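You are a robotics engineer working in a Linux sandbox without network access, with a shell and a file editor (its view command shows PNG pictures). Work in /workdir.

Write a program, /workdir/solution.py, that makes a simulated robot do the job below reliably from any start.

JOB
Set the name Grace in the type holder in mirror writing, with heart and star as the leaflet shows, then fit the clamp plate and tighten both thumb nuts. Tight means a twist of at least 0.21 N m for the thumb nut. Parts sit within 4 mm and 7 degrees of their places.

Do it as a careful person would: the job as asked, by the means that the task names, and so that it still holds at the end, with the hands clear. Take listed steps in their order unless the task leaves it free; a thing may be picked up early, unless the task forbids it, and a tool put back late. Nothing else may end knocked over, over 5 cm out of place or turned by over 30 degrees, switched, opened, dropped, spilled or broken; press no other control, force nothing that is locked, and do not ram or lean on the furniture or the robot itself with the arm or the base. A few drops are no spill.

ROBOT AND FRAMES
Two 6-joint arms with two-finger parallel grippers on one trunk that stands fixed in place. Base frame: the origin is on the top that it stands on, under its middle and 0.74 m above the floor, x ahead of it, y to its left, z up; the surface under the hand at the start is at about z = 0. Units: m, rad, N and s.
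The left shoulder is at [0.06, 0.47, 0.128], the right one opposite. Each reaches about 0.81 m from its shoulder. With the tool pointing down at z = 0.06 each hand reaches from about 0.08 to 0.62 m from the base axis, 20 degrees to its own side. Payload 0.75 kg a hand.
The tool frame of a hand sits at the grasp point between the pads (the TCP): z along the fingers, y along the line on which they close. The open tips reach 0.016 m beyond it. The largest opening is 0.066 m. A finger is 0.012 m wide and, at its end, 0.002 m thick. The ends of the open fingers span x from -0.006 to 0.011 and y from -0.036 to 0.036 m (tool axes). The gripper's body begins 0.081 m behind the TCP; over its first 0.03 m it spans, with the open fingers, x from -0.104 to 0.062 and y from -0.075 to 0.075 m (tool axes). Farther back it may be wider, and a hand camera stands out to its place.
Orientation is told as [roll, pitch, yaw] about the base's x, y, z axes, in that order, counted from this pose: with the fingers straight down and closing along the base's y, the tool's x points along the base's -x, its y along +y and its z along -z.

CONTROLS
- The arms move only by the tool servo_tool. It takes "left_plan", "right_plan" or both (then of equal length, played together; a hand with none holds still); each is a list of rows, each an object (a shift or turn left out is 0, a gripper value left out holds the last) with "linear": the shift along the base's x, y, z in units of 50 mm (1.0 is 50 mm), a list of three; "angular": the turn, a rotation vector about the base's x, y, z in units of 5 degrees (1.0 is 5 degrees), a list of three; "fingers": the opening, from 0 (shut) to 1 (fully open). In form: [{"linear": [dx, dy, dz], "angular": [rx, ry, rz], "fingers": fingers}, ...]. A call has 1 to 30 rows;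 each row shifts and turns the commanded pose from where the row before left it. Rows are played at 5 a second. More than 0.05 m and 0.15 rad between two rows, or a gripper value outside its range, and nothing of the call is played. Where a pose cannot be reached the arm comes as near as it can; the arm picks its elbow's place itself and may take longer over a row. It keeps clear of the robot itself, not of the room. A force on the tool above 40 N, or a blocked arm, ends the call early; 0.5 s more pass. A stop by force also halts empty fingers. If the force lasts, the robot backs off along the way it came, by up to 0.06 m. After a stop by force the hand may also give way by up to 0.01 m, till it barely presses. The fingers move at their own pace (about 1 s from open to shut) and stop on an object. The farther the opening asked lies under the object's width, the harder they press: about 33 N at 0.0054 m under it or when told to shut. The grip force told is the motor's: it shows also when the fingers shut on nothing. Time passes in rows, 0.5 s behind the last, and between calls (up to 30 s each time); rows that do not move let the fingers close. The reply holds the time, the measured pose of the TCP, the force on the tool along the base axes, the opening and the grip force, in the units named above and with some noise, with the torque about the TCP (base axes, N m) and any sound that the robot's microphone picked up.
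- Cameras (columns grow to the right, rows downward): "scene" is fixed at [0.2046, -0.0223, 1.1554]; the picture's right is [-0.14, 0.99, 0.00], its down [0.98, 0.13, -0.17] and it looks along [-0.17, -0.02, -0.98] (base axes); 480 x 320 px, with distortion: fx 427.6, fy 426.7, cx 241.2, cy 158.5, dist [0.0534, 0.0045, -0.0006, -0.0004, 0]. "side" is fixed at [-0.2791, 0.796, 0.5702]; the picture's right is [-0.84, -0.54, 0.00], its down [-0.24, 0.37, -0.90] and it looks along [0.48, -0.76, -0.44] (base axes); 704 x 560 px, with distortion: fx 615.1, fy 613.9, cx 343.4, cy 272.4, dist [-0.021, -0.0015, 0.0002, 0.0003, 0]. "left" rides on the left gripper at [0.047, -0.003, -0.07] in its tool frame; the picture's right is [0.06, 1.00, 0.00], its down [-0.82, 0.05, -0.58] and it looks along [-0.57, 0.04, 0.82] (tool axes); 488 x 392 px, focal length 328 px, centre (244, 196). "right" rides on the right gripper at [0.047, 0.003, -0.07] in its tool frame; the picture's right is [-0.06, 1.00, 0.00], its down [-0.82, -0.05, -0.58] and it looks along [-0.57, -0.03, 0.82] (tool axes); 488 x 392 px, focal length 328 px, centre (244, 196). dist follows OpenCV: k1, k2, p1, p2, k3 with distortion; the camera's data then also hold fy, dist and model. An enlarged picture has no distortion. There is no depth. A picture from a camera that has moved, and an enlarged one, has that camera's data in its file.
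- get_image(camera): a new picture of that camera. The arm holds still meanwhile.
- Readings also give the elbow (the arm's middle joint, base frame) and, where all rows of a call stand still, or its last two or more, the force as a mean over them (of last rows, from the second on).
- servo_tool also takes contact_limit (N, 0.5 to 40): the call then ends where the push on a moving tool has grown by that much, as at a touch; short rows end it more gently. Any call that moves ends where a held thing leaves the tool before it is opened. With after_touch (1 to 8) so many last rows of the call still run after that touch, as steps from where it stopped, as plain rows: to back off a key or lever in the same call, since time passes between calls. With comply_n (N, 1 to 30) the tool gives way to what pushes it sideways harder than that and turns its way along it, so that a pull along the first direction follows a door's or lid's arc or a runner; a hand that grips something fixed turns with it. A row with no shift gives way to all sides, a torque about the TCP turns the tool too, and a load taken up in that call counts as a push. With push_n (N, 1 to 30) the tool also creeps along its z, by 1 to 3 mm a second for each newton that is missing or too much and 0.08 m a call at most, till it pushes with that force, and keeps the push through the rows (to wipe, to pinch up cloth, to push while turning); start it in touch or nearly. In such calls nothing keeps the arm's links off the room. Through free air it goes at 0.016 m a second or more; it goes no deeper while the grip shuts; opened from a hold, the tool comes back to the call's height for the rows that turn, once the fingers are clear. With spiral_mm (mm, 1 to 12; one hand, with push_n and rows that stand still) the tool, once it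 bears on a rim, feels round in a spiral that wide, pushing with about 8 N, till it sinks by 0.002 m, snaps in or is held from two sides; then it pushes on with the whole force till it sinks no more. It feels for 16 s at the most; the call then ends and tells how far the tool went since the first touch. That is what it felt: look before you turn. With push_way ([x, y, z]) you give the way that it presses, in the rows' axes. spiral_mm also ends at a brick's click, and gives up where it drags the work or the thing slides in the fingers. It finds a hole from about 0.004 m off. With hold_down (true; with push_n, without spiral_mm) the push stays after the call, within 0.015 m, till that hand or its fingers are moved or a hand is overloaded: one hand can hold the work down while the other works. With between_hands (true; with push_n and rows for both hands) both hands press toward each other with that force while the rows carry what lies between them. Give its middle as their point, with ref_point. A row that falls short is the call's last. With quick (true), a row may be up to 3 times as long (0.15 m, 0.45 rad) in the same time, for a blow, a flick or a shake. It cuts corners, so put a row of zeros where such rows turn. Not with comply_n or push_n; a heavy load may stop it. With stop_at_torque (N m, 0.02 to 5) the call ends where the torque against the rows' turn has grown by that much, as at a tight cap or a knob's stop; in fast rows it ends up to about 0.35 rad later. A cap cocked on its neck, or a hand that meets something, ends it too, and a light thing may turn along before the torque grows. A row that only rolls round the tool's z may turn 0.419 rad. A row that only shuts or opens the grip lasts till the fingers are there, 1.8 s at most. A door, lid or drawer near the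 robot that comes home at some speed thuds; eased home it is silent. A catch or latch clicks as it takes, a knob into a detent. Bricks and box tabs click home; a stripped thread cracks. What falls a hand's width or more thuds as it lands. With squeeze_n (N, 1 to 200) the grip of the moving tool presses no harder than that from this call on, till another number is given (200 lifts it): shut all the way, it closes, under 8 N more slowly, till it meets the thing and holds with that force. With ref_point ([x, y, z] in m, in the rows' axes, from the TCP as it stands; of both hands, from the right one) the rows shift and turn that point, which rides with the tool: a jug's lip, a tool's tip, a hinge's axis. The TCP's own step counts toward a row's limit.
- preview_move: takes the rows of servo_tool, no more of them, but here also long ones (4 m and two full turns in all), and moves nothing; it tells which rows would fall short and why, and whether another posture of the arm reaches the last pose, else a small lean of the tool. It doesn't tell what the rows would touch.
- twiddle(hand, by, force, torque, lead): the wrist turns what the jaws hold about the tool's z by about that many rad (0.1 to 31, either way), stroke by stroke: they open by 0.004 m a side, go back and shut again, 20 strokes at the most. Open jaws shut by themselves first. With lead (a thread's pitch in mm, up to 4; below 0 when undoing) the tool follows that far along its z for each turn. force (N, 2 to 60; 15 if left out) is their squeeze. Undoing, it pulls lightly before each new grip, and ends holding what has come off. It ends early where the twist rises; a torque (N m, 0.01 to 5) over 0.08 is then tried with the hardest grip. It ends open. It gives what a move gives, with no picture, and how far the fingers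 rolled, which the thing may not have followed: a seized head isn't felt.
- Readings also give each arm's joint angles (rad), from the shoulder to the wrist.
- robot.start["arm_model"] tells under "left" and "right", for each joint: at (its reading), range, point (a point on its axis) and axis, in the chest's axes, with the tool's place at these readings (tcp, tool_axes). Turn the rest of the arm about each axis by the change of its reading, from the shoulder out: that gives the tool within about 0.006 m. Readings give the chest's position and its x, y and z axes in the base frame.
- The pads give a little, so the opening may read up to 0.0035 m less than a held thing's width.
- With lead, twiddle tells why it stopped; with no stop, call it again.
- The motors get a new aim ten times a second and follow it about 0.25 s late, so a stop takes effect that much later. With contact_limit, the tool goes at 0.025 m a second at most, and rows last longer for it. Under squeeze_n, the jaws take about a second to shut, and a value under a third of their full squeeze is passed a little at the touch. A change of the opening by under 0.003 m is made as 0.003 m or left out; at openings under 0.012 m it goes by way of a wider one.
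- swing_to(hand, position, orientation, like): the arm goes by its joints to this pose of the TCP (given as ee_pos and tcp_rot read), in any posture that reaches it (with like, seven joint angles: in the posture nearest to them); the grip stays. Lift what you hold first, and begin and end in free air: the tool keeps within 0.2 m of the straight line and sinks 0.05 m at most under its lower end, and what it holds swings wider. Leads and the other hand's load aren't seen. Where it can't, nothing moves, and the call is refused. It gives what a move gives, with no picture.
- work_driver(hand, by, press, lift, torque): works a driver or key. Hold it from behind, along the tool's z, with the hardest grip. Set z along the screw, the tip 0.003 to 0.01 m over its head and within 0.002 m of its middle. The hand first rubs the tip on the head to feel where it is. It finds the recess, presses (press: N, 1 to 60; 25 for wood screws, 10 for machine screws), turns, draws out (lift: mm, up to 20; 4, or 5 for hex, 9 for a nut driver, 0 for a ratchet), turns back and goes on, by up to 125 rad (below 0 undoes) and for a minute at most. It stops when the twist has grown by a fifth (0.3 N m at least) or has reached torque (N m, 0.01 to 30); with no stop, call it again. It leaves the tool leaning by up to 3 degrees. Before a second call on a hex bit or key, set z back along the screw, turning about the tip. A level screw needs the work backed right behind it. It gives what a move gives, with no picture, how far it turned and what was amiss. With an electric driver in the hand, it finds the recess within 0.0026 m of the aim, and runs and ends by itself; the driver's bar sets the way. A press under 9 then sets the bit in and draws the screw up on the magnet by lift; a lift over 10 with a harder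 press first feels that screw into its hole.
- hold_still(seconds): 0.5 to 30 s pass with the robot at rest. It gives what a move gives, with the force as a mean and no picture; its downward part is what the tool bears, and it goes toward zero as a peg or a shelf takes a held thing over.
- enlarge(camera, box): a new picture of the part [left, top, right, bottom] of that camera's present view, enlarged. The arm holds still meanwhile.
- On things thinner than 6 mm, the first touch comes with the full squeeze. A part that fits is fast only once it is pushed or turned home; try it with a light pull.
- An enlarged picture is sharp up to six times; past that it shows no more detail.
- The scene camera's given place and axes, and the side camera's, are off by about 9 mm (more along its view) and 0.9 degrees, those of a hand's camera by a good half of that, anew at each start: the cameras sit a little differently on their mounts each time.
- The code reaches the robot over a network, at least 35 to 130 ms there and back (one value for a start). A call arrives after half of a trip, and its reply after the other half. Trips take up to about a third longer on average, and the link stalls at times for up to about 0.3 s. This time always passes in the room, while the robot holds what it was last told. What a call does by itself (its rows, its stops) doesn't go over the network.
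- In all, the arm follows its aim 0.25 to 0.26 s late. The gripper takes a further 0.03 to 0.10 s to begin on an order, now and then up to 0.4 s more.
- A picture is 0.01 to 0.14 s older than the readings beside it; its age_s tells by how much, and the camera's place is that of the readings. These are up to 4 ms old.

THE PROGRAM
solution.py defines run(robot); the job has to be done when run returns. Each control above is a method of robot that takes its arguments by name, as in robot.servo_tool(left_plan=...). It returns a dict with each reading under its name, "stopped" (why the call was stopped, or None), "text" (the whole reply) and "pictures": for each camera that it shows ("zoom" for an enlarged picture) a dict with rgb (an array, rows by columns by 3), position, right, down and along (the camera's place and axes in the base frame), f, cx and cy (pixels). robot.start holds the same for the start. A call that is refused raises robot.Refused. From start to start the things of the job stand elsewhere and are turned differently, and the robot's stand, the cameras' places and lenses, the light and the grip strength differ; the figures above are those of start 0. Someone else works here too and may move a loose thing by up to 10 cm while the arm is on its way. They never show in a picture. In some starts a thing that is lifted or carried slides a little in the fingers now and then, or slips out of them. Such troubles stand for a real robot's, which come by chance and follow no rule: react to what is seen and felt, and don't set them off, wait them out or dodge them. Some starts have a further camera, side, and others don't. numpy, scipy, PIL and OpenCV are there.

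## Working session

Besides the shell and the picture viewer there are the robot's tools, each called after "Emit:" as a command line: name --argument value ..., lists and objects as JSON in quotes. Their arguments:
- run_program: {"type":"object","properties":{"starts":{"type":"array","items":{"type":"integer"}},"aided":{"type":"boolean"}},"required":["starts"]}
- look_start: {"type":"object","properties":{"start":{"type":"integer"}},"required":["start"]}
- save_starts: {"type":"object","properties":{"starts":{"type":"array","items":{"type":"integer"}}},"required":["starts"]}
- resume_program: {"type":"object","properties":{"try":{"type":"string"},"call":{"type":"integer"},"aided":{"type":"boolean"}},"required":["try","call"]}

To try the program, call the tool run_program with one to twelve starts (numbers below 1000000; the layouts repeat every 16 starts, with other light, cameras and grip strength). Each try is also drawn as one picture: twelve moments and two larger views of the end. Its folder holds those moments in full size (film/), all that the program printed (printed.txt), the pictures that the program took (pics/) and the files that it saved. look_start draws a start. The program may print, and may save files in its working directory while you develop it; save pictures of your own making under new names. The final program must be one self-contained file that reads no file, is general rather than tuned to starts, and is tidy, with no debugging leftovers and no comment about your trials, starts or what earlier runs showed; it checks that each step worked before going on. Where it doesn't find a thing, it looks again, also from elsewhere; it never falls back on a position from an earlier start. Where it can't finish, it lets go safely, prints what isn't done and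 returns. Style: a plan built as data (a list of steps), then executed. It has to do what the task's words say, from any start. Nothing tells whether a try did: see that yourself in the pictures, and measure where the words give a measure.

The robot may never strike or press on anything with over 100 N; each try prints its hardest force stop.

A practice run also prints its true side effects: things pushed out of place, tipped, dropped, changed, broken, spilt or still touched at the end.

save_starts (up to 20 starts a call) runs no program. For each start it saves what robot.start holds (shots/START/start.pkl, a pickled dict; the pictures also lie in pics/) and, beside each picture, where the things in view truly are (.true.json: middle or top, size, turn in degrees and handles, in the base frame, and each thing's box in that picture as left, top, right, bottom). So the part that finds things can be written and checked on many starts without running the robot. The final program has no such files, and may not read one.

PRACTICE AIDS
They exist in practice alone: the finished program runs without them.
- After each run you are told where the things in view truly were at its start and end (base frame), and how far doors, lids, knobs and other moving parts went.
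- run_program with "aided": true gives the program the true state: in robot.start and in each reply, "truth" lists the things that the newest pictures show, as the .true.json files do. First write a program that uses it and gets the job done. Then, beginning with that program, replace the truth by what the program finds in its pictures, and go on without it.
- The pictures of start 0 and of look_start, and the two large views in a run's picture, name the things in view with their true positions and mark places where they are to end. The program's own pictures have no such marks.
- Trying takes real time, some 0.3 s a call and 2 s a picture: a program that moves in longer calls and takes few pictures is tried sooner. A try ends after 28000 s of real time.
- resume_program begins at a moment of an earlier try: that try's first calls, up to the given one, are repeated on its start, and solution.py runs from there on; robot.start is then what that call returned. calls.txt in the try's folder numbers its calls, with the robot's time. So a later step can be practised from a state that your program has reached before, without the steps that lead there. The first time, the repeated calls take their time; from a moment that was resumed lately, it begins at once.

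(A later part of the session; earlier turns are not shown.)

```bash
cd /workdir && ls -la . src dev runs && wc -l src/*.py
```

```text
.:
total 92
drwxr-xr-x 10 agent agent  4096 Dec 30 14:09 .
drwxr-xr-x 22 root  root   4096 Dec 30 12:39 ..
drwxr-xr-x  2 agent agent  4096 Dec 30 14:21 __pycache__
-rwxr-xr-x  1 agent agent   273 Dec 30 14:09 build.sh
drwxr-xr-x  2 agent agent  4096 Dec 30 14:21 dev
drwxr-xr-x  2 agent agent  4096 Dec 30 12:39 pics
drwxr-xr-x 16 agent agent  4096 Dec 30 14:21 runs
drwxr-xr-x 38 agent agent  4096 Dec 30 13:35 shots
-rw-r--r--  1 agent agent 43736 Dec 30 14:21 solution.py
drwxr-xr-x  2 agent agent  4096 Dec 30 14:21 src
drwxr-xr-x  3 agent agent  4096 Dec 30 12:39 start0
drwxr-xr-x  2 agent agent  4096 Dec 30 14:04 tmp

dev:
total 164
drwxr-xr-x  2 agent agent 4096 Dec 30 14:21 .
drwxr-xr-x 10 agent agent 4096 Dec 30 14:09 ..
-rw-r--r--  1 agent agent  667 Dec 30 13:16 a1.py
-rw-r--r--  1 agent agent 1701 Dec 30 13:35 a2.py
-rw-r--r--  1 agent agent 1305 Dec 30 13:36 a3.py
-rw-r--r--  1 agent agent  494 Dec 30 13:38 a4.py
-rw-r--r--  1 agent agent  979 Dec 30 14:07 a5.py
-rw-r--r--  1 agent agent  933 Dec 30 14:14 a6.py
-rw-r--r--  1 agent agent 1430 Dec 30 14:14 a7.py
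-rw-r--r--  1 agent agent 1145 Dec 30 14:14 a8.py
-rw-r--r--  1 agent agent 1578 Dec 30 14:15 a9.py
-rw-r--r--  1 agent agent 1182 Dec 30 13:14 base.py
-rw-r--r--  1 agent agent 1641 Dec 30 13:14 e1.py
-rw-r--r--  1 agent agent  700 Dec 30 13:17 e2.py
-rw-r--r--  1 agent agent  932 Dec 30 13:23 e3.py
-rw-r--r--  1 agent agent 1057 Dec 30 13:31 e4.py
-rw-r--r--  1 agent agent  318 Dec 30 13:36 e5.py
-rw-r--r--  1 agent agent  946 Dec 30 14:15 e6.py
-rw-r--r--  1 agent agent 1300 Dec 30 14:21 e7.py
-rw-r--r--  1 agent agent 1790 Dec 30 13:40 f1.py
-rw-r--r--  1 agent agent 1460 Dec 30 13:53 f2.py
-rw-r--r--  1 agent agent 2548 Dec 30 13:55 f3.py
-rw-r--r--  1 agent agent 1953 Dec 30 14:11 fake.py
-rw-r--r--  1 agent agent 1986 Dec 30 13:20 g1.py
-rw-r--r--  1 agent agent 3563 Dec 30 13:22 g2.py
-rw-r--r--  1 agent agent 1327 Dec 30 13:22 g3.py
-rw-r--r--  1 agent agent 2303 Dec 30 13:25 g4.py
-rw-r--r--  1 agent agent 1997 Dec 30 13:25 g5.py
-rw-r--r--  1 agent agent 3622 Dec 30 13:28 g6.py
-rw-r--r--  1 agent agent 1116 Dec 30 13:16 kin.py
-rw-r--r--  1 agent agent  777 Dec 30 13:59 lay.py
-rw-r--r--  1 agent agent  938 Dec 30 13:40 lib.py
-rw-r--r--  1 agent agent  782 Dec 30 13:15 mont.py
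-rw-r--r--  1 agent agent 1428 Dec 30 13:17 rig.py
-rw-r--r--  1 agent agent 1778 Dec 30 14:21 show.py
-rw-r--r--  1 agent agent  542 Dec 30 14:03 t1.py
-rw-r--r--  1 agent agent 1766 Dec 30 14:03 t2.py
-rw-r--r--  1 agent agent 2253 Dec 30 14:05 t3.py
-rw-r--r--  1 agent agent 1645 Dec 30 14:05 t4.py
-rw-r--r--  1 agent agent 1638 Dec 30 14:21 tail.py
-rw-r--r--  1 agent agent 1934 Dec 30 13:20 vis0.py

runs:
total 64
drwxr-xr-x 16 agent agent 4096 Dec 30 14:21 .
drwxr-xr-x 10 agent agent 4096 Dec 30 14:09 ..
drwxr-xr-x  3 agent agent 4096 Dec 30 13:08 002_start1
drwxr-xr-x  4 agent agent 4096 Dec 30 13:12 003_start1
drwxr-xr-x  4 agent agent 4096 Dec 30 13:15 004_start1
drwxr-xr-x  4 agent agent 4096 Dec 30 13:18 005_start14
drwxr-xr-x  4 agent agent 4096 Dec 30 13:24 006_start14
drwxr-xr-x  4 agent agent 4096 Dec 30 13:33 007_start14
drwxr-xr-x  4 agent agent 4096 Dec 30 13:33 007_start3
drwxr-xr-x  4 agent agent 4096 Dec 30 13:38 009_start14
drwxr-xr-x  4 agent agent 4096 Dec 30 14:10 010_start14
drwxr-xr-x  4 agent agent 4096 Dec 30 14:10 010_start3
drwxr-xr-x  4 agent agent 4096 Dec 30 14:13 011_start14
drwxr-xr-x  4 agent agent 4096 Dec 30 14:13 011_start3
drwxr-xr-x  4 agent agent 4096 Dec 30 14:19 012_start3
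drwxr-xr-x  4 agent agent 4096 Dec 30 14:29 013_start14

src:
total 56
drwxr-xr-x  2 agent agent 4096 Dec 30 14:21 .
drwxr-xr-x 10 agent agent 4096 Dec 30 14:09 ..
-rw-r--r--  1 agent agent 2141 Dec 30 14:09 10_geometry.py
-rw-r--r--  1 agent agent 4062 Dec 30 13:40 20_shapes.py
-rw-r--r--  1 agent agent 9698 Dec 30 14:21 30_vision.py
-rw-r--r--  1 agent agent 6142 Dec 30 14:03 40_parts.py
-rw-r--r--  1 agent agent 3106 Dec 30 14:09 50_map.py
-rw-r--r--  1 agent agent 7773 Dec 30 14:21 60_arm.py
-rw-r--r--  1 agent agent 7876 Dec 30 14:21 80_job.py
   83 src/10_geometry.py
   91 src/20_shapes.py
  166 src/30_vision.py
   98 src/40_parts.py
   66 src/50_map.py
  149 src/60_arm.py
  165 src/80_job.py
  818 total
```

```bash
cd /workdir && cat src/10_geometry.py src/20_shapes.py src/30_vision.py
```

```text
import math
from collections import namedtuple

import cv2
import numpy as np
from scipy.linalg import block_diag
from scipy.spatial.transform import Rotation

MM = 1e-3
DEG = math.pi / 180
X, Y, Z = np.eye(3)


# ------------------------------------------------------------------ poses (4 x 4 matrices)

def frame(turn=np.eye(3), place=(0, 0, 0)):
    pose = np.eye(4)
    pose[:3, :3], pose[:3, 3] = turn, place
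    return pose


def shift(x=0.0, y=0.0, z=0.0):
    return frame(place=(x, y, z))


def spin(axis, angle):
    return frame(Rotation.from_rotvec(np.multiply(axis, angle)).as_matrix())


def level(place, yaw):
    """The pose of something that stands upright."""
    return shift(*place) @ spin(Z, yaw)


def twist(step):
    """The pose made of a shift and a rotation vector."""
    return frame(Rotation.from_rotvec(step[3:]).as_matrix(), step[:3])


def untwist(pose):
    return np.r_[pose[:3, 3], Rotation.from_matrix(pose[:3, :3]).as_rotvec()]


def invert(pose):
    return frame(pose[:3, :3].T, -pose[:3, :3].T @ pose[:3, 3])


def apply(pose, points):
    return np.asarray(points) @ pose[:3, :3].T + pose[:3, 3]


def gap(start, end):
    """Shift and rotation vector from one pose to another, along the outer axes."""
    return np.r_[end[:3, 3] - start[:3, 3], Rotation.from_matrix(end[:3, :3] @ start[:3, :3].T).as_rotvec()]


def moved(pose, step):
    """The pose after a shift and a turn along the outer axes."""
    return frame(Rotation.from_rotvec(step[3:]).as_matrix() @ pose[:3, :3], pose[:3, 3] + step[:3])


def squared(axes):
    """The rotation matrix nearest to these three axes."""
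    u, _, v = np.linalg.svd(np.transpose(axes))
    return u @ v


def yaw_of(pose):
    return math.atan2(pose[1, 0], pose[0, 0])


def tilt_of(pose):
    return math.acos(np.clip(pose[2, 2], -1, 1))


def unit(vectors):
    return vectors / (np.linalg.norm(vectors, axis=-1, keepdims=True) + 1e-12)


def spread(xyz, rpy):
    """The covariance of a pose, from standard deviations in millimetres and degrees."""
    return np.diag(np.r_[np.multiply(xyz, MM) * np.ones(3), np.multiply(rpy, DEG) * np.ones(3)] ** 2)


# ------------------------------------------------------------------ edge models

# An edge is a row of sample points. Each holds its place, the normals of the two faces that meet there, the mix
# of colours that rises across it toward the second normal (zero: any change), and whether it shows only as outline.
ANY, DARK, BRIGHT = np.zeros(3), np.ones(3) / 1.7, -np.ones(3) / 1.7
BRASS, INLAY = np.array([0, 0, 1.0]), np.array([0.8, 0.6, 0])


def edge(start, end, first, second, tone, outline, pitch):
    count = max(1, round(math.dist(start, end) / pitch))
    places = np.linspace(start, end, 2 * count + 1)[1::2]
    return np.c_[places, np.tile(np.r_[first, second, tone, outline], (count, 1))]


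def sides_of(polygon):
    """Ends and outward normal of each side of a counter-clockwise polygon."""
    for a, b in zip(polygon, np.roll(polygon, -1, axis=0)):
        yield a, b, unit(np.array([b[1] - a[1], a[0] - b[0], 0]))


def rim(polygon, z, tone, pitch, outline=False, face=Z):
    return np.vstack([edge((*a, z), (*b, z), face, out, tone, outline, pitch) for a, b, out in sides_of(polygon)])


def uprights(polygon, low, high, tone, pitch):
    sides = list(sides_of(polygon))
    return np.vstack([edge((*a, low), (*a, high), before[2], out, tone, True, pitch)
                      for before, (a, _, out) in zip(np.roll(np.array(sides, object), 1, axis=0), sides)])


def prism(polygon, low, high, tone, pitch):
    """The outline of an upright prism."""
    return np.vstack([rim(polygon, high, tone, pitch, True), rim(polygon, low, tone, pitch, True, -Z),
                      uprights(polygon, low, high, tone, pitch)])


def bore(polygon, low, high, tone, pitch):
    """The outline of a hole through a slab."""
    return np.vstack([rim(polygon[::-1], high, tone, pitch, True), rim(polygon[::-1], low, tone, pitch, True, -Z)])


def oblong(length, width):
    return np.array([(-1, -1), (1, -1), (1, 1), (-1, 1)]) * (length / 2, width / 2)


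def ring(radius, x=0.0, corners=24):
    angles = np.arange(corners) * 2 * math.pi / corners
    return np.c_[x + radius * np.cos(angles), radius * np.sin(angles)]


def block(length, width, low, high, x=0.0, y=0.0):
    return np.array([(x - length / 2, y - width / 2, low), (x + length / 2, y + width / 2, high)])


def walls(outer, inner, low, high):
    """Four blocks round an oblong opening."""
    end, side = (outer[0] - inner[0]) / 2, (outer[1] - inner[1]) / 2
    return ([block(end, outer[1], low, high, x=s * (inner[0] + end) / 2) for s in (-1, 1)]
            + [block(outer[0], side, low, high, y=s * (inner[1] + side) / 2) for s in (-1, 1)])


def screened(points, eye, blocks):
    """Which points lie behind one of the blocks, seen from the eye."""
    if not len(blocks):
        return np.zeros(len(points), bool)
    ray = eye - points
    ray = np.where(abs(ray) < 1e-9, 1e-9, ray)[:, None]
    low, high = (blocks[:, 0] + 0.15 * MM - points[:, None]) / ray, (blocks[:, 1] - 0.15 * MM - points[:, None]) / ray
    enter, leave = np.minimum(low, high).max(2), np.maximum(low, high).min(2)
    return ((enter < leave) & (leave > 0) & (enter < 1)).any(1)


class Shape:
    """A thing's edges and solid blocks in its own frame; `top` is the level at which it is searched for."""

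    def __init__(self, edges, blocks=(), top=0.0, grain=MM):
        table = np.vstack(edges)
        self.points, self.first, self.second, self.tone = (table[:, i:i + 3] for i in (0, 3, 6, 9))
        self.outline = table[:, 12] > 0
        self.ways = unit(np.cross(self.first, self.second))
        self.blocks, self.top, self.grain = np.array(blocks), top, grain
        self.radius = np.linalg.norm(self.points[:, :2], axis=1).max()

    def visible(self, eye):
        """The indices of the edge points that show from the eye."""
        ray = eye - self.points
        one, two = (self.first * ray).sum(1) > 0, (self.second * ray).sum(1) > 0
        index = np.flatnonzero(np.where(self.outline, one != two, one | two))
        return index[~screened(self.points[index], eye, self.blocks)]


# ------------------------------------------------------------------ pictures

Fit = namedtuple("Fit", "pose share count information")


class View:
    """One picture as a pinhole camera. Poses given to it are in that camera's frame."""

    def __init__(self, shot):
        self.rgb, self.focal = shot["rgb"], shot["f"]
        self.centre = np.array([shot["cx"], shot["cy"]]) - 0.5
        if "dist" in shot:
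            lens = [np.array([[shot["f"], 0, self.centre[0]], [0, f, self.centre[1]], [0, 0, 1]])
                    for f in (shot["fy"], shot["f"])]
            self.rgb = cv2.undistort(self.rgb, lens[0], np.array(shot["dist"], float), None, lens[1])
        self.told = frame(squared([shot["right"], shot["down"], shot["along"]]), shot["position"])
        self.image = cv2.GaussianBlur(self.rgb.astype(np.float32), (0, 0), 0.8)
        self.clear = np.zeros(self.rgb.shape[:2], np.uint8)
        self.clear[3:-3, 3:-3] = 1

    def project(self, points):
        return points[..., :2] / np.maximum(points[..., 2:], 5 * MM) * self.focal + self.centre

    def blank(self, points):
        """Leave out the part of the picture that a convex body covers."""
        hull = cv2.convexHull(np.clip(self.project(points), -2e4, 2e4).astype(np.int32))
        cv2.fillConvexPoly(self.clear, hull, 0)
        cv2.polylines(self.clear, [hull], True, 0, 7)

    def sample(self, pixels, layer=None):
        pixels = np.clip(pixels, -9, 9999).astype(np.float32)
        return cv2.remap(self.image if layer is None else layer, pixels[..., 0], pixels[..., 1], cv2.INTER_LINEAR)

    def shows(self, pixels):
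        cells = np.clip(np.round(pixels), 0, np.array(self.clear.shape[::-1]) - 1).astype(int)
        return self.clear[cells[..., 1], cells[..., 0]] > 0

    def trace(self, shape, pose, screens=()):
        """Index, pixel and outward normal of each edge point of the shape that this picture should show."""
        eye = invert(pose)[:3, 3]
        index = shape.visible(eye)
        points = apply(pose, shape.points[index])
        keep = self.shows(self.project(points))
        for other, place in screens:
            keep &= ~screened(apply(invert(place), points), invert(place)[:3, 3], other.blocks)
        index, points = index[keep], points[keep]
        across = np.cross(shape.points[index] - eye, shape.ways[index])
        across *= np.sign((across * shape.second[index]).sum(1))[:, None]
        return index, self.project(points), unit((across @ pose[:3, :3].T)[:, :2])

    def edges_near(self, pixels, normals, tones, reach):
        """How far along each normal the clearest edge lies, and its strength."""
        steps = np.arange(-reach - 1, reach + 1.1, 0.5)
        line = pixels[:, None] + normals[:, None] * steps[:, None]
        aside = normals[:, None, ::-1] * (1.5, -1.5)
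        colours = sum(self.sample(line + k * aside) for k in (-1, 0, 1)) / 3
        rise = colours[:, 2:] - colours[:, :-2]
        strength = np.where(tones.any(1)[:, None], np.einsum("ijk,ik->ij", rise, tones), np.linalg.norm(rise, axis=2))
        strength = strength / (colours.mean((1, 2))[:, None] + 40) * self.shows(line[:, 1:-1])
        before, peak, after = strength[:, :-2], strength[:, 1:-1], strength[:, 2:]
        merit = np.sqrt(np.maximum(peak, 0)) * (peak >= before) * (peak >= after)
        best = np.arange(len(pixels)), (merit * np.exp(-0.5 * (steps[2:-2] / reach) ** 2)).argmax(1)
        bend = np.minimum(before[best] - 2 * peak[best] + after[best], -1e-9)
        return steps[2:-2][best[1]] + np.clip((before[best] - after[best]) / bend / 4, -0.5, 0.5), merit[best] ** 2

    def flatten(self, plane, size, grain):
        """The picture as it lies on the xy plane of a frame, and where it is clear."""
        cells = [(np.arange(n) - (n - 1) / 2) * grain for n in size]
        x, y = np.meshgrid(*cells)
        points = apply(plane, np.dstack([x, y, 0 * x]))
        pixels = self.project(points)
        blur = 0.4 * grain * self.focal / np.linalg.norm(plane[:3, 3])
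        image = cv2.GaussianBlur(self.image, (0, 0), blur) if blur > 0.7 else self.image
        return self.sample(pixels, image), self.shows(pixels) & (points[..., 2] > 0)


FAINTEST_EDGE = 0.018


def fit(shape, view, guess, doubt, screens=(), reach=1.5 * MM, start=None):
    """Lay the shape's edges on those of the picture. `doubt` is the guess's covariance along the shape's own axes;
    `screens` are (shape, pose) pairs of things that may stand in front; `reach` is how far off the start may be."""
    pose, firmness = guess if start is None else start, np.linalg.inv(doubt)
    for stage in (1, 0.6, 0.35, 0.2, 0.1, 0):
        index, pixels, normals = view.trace(shape, pose, screens)
        if len(index) < 12:
            return Fit(guess, 0.0, 0, np.zeros((6, 6)))
        own = shape.points[index]
        span = np.clip(stage * reach * view.focal / np.median(apply(pose, own)[:, 2]), 2, 30)
        offset, strength = view.edges_near(pixels, normals, shape.tone[index], round(span))
        lines = (normals * (pixels - view.centre)).sum(1) + offset
        weight = (strength > FAINTEST_EDGE) * np.minimum(strength / (4 * FAINTEST_EDGE), 1)
        for narrowing in (1, 0.6, 0.4, 0.3):
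            points = apply(pose, own)
            along = (normals * points[:, :2]).sum(1) * view.focal / points[:, 2]
            slope = np.c_[normals * view.focal, -along] / points[:, 2:] @ pose[:3, :3]
            slope, miss = np.c_[slope, np.cross(own, slope)], lines - along
            trust = weight / (1 + (miss / (narrowing * span)) ** 2) ** 2 * min(1, 100 / len(own)) / (span / 2) ** 2
            information = slope.T * trust @ slope
            pull = slope.T @ (trust * miss) - firmness @ untwist(invert(guess) @ pose)
            pose = pose @ twist(np.linalg.solve(information + firmness, pull))
    count = int(((abs(miss) < 1) & (weight > 0)).sum())
    return Fit(pose, count / len(index), count, information)


def edge_maps(colours, clear):
    """Direction of the edges in a flattened picture: as rise of brightness, and doubled for edges of any kind."""
    gx, gy = (cv2.Sobel(np.log(colours + 20), cv2.CV_32F, *order) / 8 for order in ((1, 0), (0, 1)))
    rise = np.dstack([gx.mean(2), gy.mean(2)])
    doubled = np.dstack([(gx * gx - gy * gy).mean(2), (2 * gx * gy).mean(2)])
    maps = np.dstack([rise / (np.linalg.norm(rise, axis=2, keepdims=True) + 0.04),
                      doubled / (np.linalg.norm(doubled, axis=2, keepdims=True) + 0.02 ** 2)])
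    return maps * cv2.erode(clear.astype(np.uint8), np.ones((3, 3), np.uint8))[..., None]


def search(shape, view, guess, radius, variants, screens=(), keep=4):
    """The poses that match best when the variants of the guess slide over its plane by up to the radius."""
    plane = guess @ shift(z=shape.top)
    half = math.ceil(1.15 * shape.radius / shape.grain)
    slide = math.ceil(radius / shape.grain)
    maps = edge_maps(*view.flatten(plane, (2 * (half + slide) + 1,) * 2, shape.grain))
    eye, peaks = invert(plane)[:3, 3], []
    for pose in variants:
        index = shape.visible(invert(pose)[:3, 3])
        index = index[shape.points[index, 2] > shape.top - 0.3 * shape.radius]
        for other, place in screens:
            index = index[~screened(apply(invert(place) @ pose, shape.points[index]), invert(place)[:3, 3], other.blocks)]
        onto = invert(plane) @ pose
        rays = apply(onto, shape.points[index]) - eye
        across = np.cross(rays, shape.ways[index] @ onto[:3, :3].T)
        nx, ny = unit(across[:, :2] * np.sign((across * (shape.second[index] @ onto[:3, :3].T)).sum(1))[:, None]).T
        sign = np.sign(shape.tone[index].sum(1))
        marks = np.c_[sign * nx, sign * ny, (sign == 0) * (nx * nx - ny * ny), (sign == 0) * 2 * nx * ny]
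        cells = np.round((eye - rays * eye[2] / rays[:, 2:])[:, :2] / shape.grain).astype(int) + half
        inside = ((cells >= 0) & (cells <= 2 * half)).all(1)
        stencil = np.zeros((2 * half + 1, 2 * half + 1, 4), np.float32)
        np.add.at(stencil, (cells[inside, 1], cells[inside, 0]), marks[inside] / max(len(index), 1))
        scores = cv2.matchTemplate(maps, cv2.GaussianBlur(stencil, (0, 0), 0.7), cv2.TM_CCORR)
        for _ in range(2):
            _, score, _, cell = cv2.minMaxLoc(scores)
            peaks.append((score, plane @ shift(*(np.subtract(cell, slide) * shape.grain)) @ onto))
            cv2.circle(scores, cell, 4, -1, -1)
    return sorted(peaks, key=lambda peak: -peak[0])[:keep]


def variants_of(shape, guess, turn, rise):
    """The guess turned about its z by up to `turn` and moved along the line of sight by up to `rise`."""
    def steps(limit, step):
        count = math.ceil(limit / step - 0.5)
        return np.linspace(-limit, limit, 2 * count + 1) if count > 0 else [0.0]
    fineness = 2.2 * shape.grain / shape.radius
    top = apply(guess, shape.top * Z)
    return [shift(*(unit(top) * depth)) @ guess @ spin(Z, angle)
            for angle in steps(turn, fineness) for depth in steps(rise, fineness * np.linalg.norm(top))]


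def locate(shape, view, guess, doubt, screens=()):
    """The best fit of the shape anywhere that the doubt about the guess allows."""
    sigma = np.sqrt(np.diag(doubt))
    radius, starts = 3 * np.linalg.norm(sigma[:3]) / 1.4, [guess]
    if radius > 2.5 * shape.grain:
        variants = variants_of(shape, guess, min(2.5 * sigma[5], math.pi), 2 * sigma[2])
        starts += [pose for _, pose in search(shape, view, guess, radius, variants, screens)]
    reach = min(radius, 2.5 * shape.grain)
    return max((fit(shape, view, guess, doubt, screens, reach, start) for start in starts), key=lambda found: found.count)
```

```bash
cd /workdir && cat src/40_parts.py src/50_map.py
```

```text
# ------------------------------------------------------------------ the parts

# Each type's face seen from above, in tenths of a millimetre: the outline, then its holes.
GLYPHS = {
    "A": "-16,82 -68,-67 -70,-69 -80,-72 -80,-81 -16,-82 -13,-79 -15,-72 -31,-69 -17,-30 -15,-28 37,-28 40,-29 "
         "52,-69 34,-72 34,-82 42,-82 80,-82 80,-72 69,-69 68,-66 16,81 / 10,54 13,51 33,-10 34,-14 -10,-14 "
         "-12,-12",
    "B": "66,82 -18,82 -36,77 -46,70 -51,64 -55,52 -55,33 -46,16 -30,6 -43,3 -58,-6 -65,-21 -66,-35 -64,-51 "
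         "-59,-61 -49,-72 -36,-78 -16,-82 66,-80 66,-74 65,-71 50,-68 48,66 49,69 65,72 66,75 / 13,-2 15,-8 "
         "15,-65 11,-67 -17,-67 -25,-60 -30,-50 -32,-29 -29,-17 -24,-9 -13,-2 / -10,67 -1,68 14,68 15,14 13,12 "
         "-4,12 -11,14 -16,18 -20,26 -21,43 -19,59",
    "C": "-64,75 -67,71 -67,38 -65,35 -56,35 -54,59 -39,66 -17,69 0,66 12,60 21,50 28,33 30,17 31,-10 28,-31 "
         "21,-49 8,-62 -6,-68 -29,-68 -50,-61 -55,-56 -59,-32 -61,-30 -69,-31 -69,-71 -54,-76 -35,-80 -4,-82 "
         "21,-77 41,-67 59,-48 69,-20 69,9 66,27 62,41 53,56 37,71 10,81 -25,82",
    "E": "-54,81 -54,43 -52,40 -45,40 -41,65 -38,67 9,68 12,66 12,9 -22,9 -26,25 -35,26 -36,-24 -26,-24 -23,-7 "
         "10,-6 12,-65 10,-68 -45,-67 -47,-64 -53,-36 -62,-36 -61,-80 -59,-82 61,-82 62,-78 62,-72 45,-69 "
         "45,67 62,72 62,80 60,82",
    "G": "-57,73 -57,70 -58,36 -48,36 -45,55 -42,59 -22,68 1,69 15,65 22,60 29,53 36,37 40,18 40,-11 35,-38 "
         "25,-56 13,-65 0,-68 -14,-68 -28,-64 -28,-22 -28,-19 -12,-16 -10,-14 -11,-7 -76,-6 -76,-16 -62,-19 "
         "-62,-71 -34,-79 5,-82 29,-78 50,-67 65,-49 73,-30 75,-14 76,3 73,26 68,41 59,57 40,73 17,81 0,82 "
         "-25,81",
    "K": "82,80 11,82 11,75 13,72 28,69 30,7 -33,68 -22,73 -22,81 -70,81 -70,72 -54,70 -15,31 -7,22 -69,-68 "
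         "-82,-72 -82,-81 -35,-82 11,-13 18,-4 30,-15 29,-67 9,-72 9,-82 82,-82 82,-72 65,-69 64,-65 63,68 "
         "66,69 82,72",
    "R": "73,82 -6,82 -24,77 -39,68 -47,54 -50,40 -49,22 -42,3 -24,-10 -58,-69 -73,-72 -73,-81 -29,-82 5,-17 "
         "8,-13 21,-12 24,-14 24,-67 22,-69 7,-72 6,-80 9,-82 72,-82 72,-72 57,-69 56,67 58,69 72,72 / -8,65 "
         "3,68 22,68 24,66 24,3 21,1 -2,2 -10,7 -15,13 -18,29 -18,47 -15,58",
    "heart": "55,82 33,82 29,81 10,69 0,51 -2,53 -11,69 -30,82 -55,81 -71,69 -77,63 -85,38 -76,10 -57,-14 -12,-59 "
             "0,-79 13,-57 56,-15 77,9 85,39 77,65",
    "star": "-89,20 -87,17 -40,-21 -56,-83 0,-50 55,-82 56,-79 41,-21 89,18 25,25 1,81 -2,78 -25,25",
}
TYPE_FOOT, TYPE_BODY, TYPE_SHOULDER, TYPE_NECK, TYPE_HEIGHT = np.multiply((26, 20.8, 7, 21.2, 23), MM)
HOLDER_SIZE, HOLDER_LEVEL = (231 * MM, 48.4 * MM), 26 * MM
SLOT_SIZE, SLOT_DEPTH = (127 * MM, 27.5 * MM), 8 * MM
STUD_OFFSET, STUD_RADIUS, STUD_HEIGHT = 97.5 * MM, 3 * MM, 16 * MM
PLATE_SIZE, PLATE_WINDOW, PLATE_HEIGHT = (231 * MM, 44 * MM), (129.7 * MM, 22.4 * MM), 5 * MM
NUT_RADIUS, NUT_WAIST, NUT_HEIGHT = 13.8 * MM, 7 * MM, 16 * MM
CASE_SIZE, CASE_FLOOR = (190 * MM, 170 * MM), 5 * MM
FINGER_TIP, FINGER_MIDDLE = 16.75 * MM, 2.9 * MM


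def type_shape(glyph):
    """Origin under the foot, x along the row, y toward the top of the letter."""
    loops = [np.array([corner.split(",") for corner in loop.split()], float) * MM / 10 for loop in glyph.split("/")]
    width = np.ptp(loops[0][:, 0]) + 2.6 * MM
    foot, body = oblong(width, TYPE_FOOT), oblong(width, TYPE_BODY)
    feet = prism(foot, 0, TYPE_SHOULDER, BRASS, MM)
    edges = [rim(loop, TYPE_HEIGHT, -BRASS, MM) for loop in loops]
    edges += [rim(oblong(width - 1.2 * MM, TYPE_BODY - 1.2 * MM), TYPE_NECK, INLAY, MM),
              uprights(body, TYPE_SHOULDER, TYPE_NECK, BRASS, MM),
              feet[(feet[:, 2] < TYPE_SHOULDER) | (abs(feet[:, 1]) > TYPE_BODY / 2)]]
    shape = Shape(edges, [block(width, TYPE_FOOT, 0, TYPE_SHOULDER), block(width, TYPE_BODY, 0, TYPE_NECK)],
                  TYPE_HEIGHT, 0.6 * MM)
    shape.width = width
    return shape


def holder_shape():
    """Origin in the middle of the top face, x toward the handle."""
    edges = [rim(oblong(*HOLDER_SIZE), 0, ANY, 2 * MM), rim(oblong(*SLOT_SIZE)[::-1], 0, ANY, 1.5 * MM)]
    for x in (-STUD_OFFSET, STUD_OFFSET):
        edges.append(uprights(ring(STUD_RADIUS, x), MM, STUD_HEIGHT - MM, ANY, MM))
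    return Shape(edges, walls(HOLDER_SIZE, SLOT_SIZE, -20 * MM, 0), 0, 1.5 * MM)


def plate_shape():
    """Origin in the middle of the lower face, x along its length."""
    edges = [prism(oblong(*PLATE_SIZE), 0, PLATE_HEIGHT, DARK, 2 * MM),
             bore(oblong(*PLATE_WINDOW), 0, PLATE_HEIGHT, DARK, 2 * MM)]
    return Shape(edges, walls(PLATE_SIZE, PLATE_WINDOW, 0, PLATE_HEIGHT), PLATE_HEIGHT, 1.5 * MM)


def finger_shape(opening):
    """The outline of both fingers as their own camera sees it, in the tool's frame."""
    eye, edges = np.array([47, 0, -70]) * MM, []
    for side in (-1, 1):
        for start, end, outward, pitch in (((7, 0, 16.75), (-1, 0, 16.75), -side * Y, 0.5),
                                           ((-3, 0.25, 14.3), (-24.2, 6.15, -44), -side * Y, 2),
                                           ((8.5, 4.2, 12.4), (14.1, 15.9, -15), X + Z, 1.5)):
            a, b = (np.multiply(point, (MM, side * MM, MM)) + side * opening / 2 * Y for point in (start, end))
            normal = unit(np.cross(b - a, eye - a))
            facing = np.cross(normal, unit(b - a))
            edges.append(edge(a, b, facing * np.sign(facing @ (eye - a)), normal * np.sign(normal @ outward),
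                              DARK, False, pitch * MM))
    return Shape(edges)


def finger_bodies(opening):
    """Corners of the convex bodies that make up the fingers, in the tool's frame."""
    blade = [(7.9, 0, 17), (-2.1, 0, 17), (8.3, 3.8, 13.4), (-24, 6, -44), (18, 24, -34), (-24, 30, -44), (18, 6, -40)]
    root = [(x, y, z) for x in (-10, 23) for y in (5, 45) for z in (-37, -50)]
    return [np.multiply(body, (MM, side * MM, MM)) + side * opening / 2 * Y for side in (-1, 1) for body in (blade, root)]


TYPES = {name: type_shape(glyph) for name, glyph in GLYPHS.items()}
HOLDER, PLATE = holder_shape(), plate_shape()


# ------------------------------------------------------------------ the map

# A picture, who took it, where its carrier was read to be, how that reading errs, and the camera's pose on it.
Sight = namedtuple("Sight", "view sensor reading lever mount")


class Map:
    """One Kalman filter over the poses of the things and the errors of the arms and cameras that see them."""

    def __init__(self):
        self.slots, self.poses, self.shapes = {}, {}, {}
        self.errors, self.covariance = np.zeros(0), np.zeros((0, 0))

    def enter(self, name, covariance):
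        """Give an entry this uncertainty, untied from all the others."""
        if name not in self.slots:
            self.slots[name] = len(self.errors) + np.arange(len(covariance))
            self.errors = np.r_[self.errors, np.zeros(len(covariance))]
            self.covariance = block_diag(self.covariance, covariance)
        self.fade(name, 0, covariance)

    def fade(self, name, kept, covariance):
        slot = self.slots[name]
        self.errors[slot] *= kept
        self.covariance[slot] *= kept
        self.covariance[:, slot] *= kept
        self.covariance[np.ix_(slot, slot)] += (1 - kept ** 2) * covariance

    def put(self, name, pose, doubt):
        self.poses[name] = pose
        self.enter(name, doubt)

    def error_of(self, sensor, lever):
        """How far the truth lies from a reading. The lever holds a matrix for each entry that it depends on."""
        return sum(matrix @ self.errors[self.slots[sensor, part]] for part, matrix in lever.items())

    def carrier(self, sight):
        return moved(sight.reading, self.error_of(sight.sensor, sight.lever))

    def camera(self, sight):
        return self.carrier(sight) @ sight.mount

    def expect(self, name, sight):
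        """The thing's pose before the camera, its uncertainty, and how it depends on the entries."""
        pose, carrier = self.poses[name], self.carrier(sight)
        along = np.kron(np.eye(2), pose[:3, :3].T)
        along[:3, 3:] = pose[:3, :3].T @ np.cross(np.eye(3), carrier[:3, 3] - pose[:3, 3])
        slope = np.zeros((6, len(self.errors)))
        slope[:, self.slots[name]] = np.eye(6)
        for part, matrix in sight.lever.items():
            slope[:, self.slots[sight.sensor, part]] = -along @ matrix
        doubt = slope @ self.covariance @ slope.T + spread(0.1, 0.15)
        return invert(carrier @ sight.mount) @ pose, doubt, slope

    def learn(self, name, sight, found):
        """Take in a fit that was made with the expected pose and its uncertainty."""
        guess, doubt, slope = self.expect(name, sight)
        tie = self.covariance @ slope.T
        self.errors += tie @ np.linalg.solve(doubt, untwist(invert(guess) @ found.pose))
        self.covariance -= tie @ np.linalg.solve(np.eye(6) + found.information @ doubt, found.information) @ tie.T
        self.covariance = (self.covariance + self.covariance.T) / 2
        for thing in self.poses:
            self.poses[thing] = self.poses[thing] @ twist(self.errors[self.slots[thing]])
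            self.errors[self.slots[thing]] = 0
```

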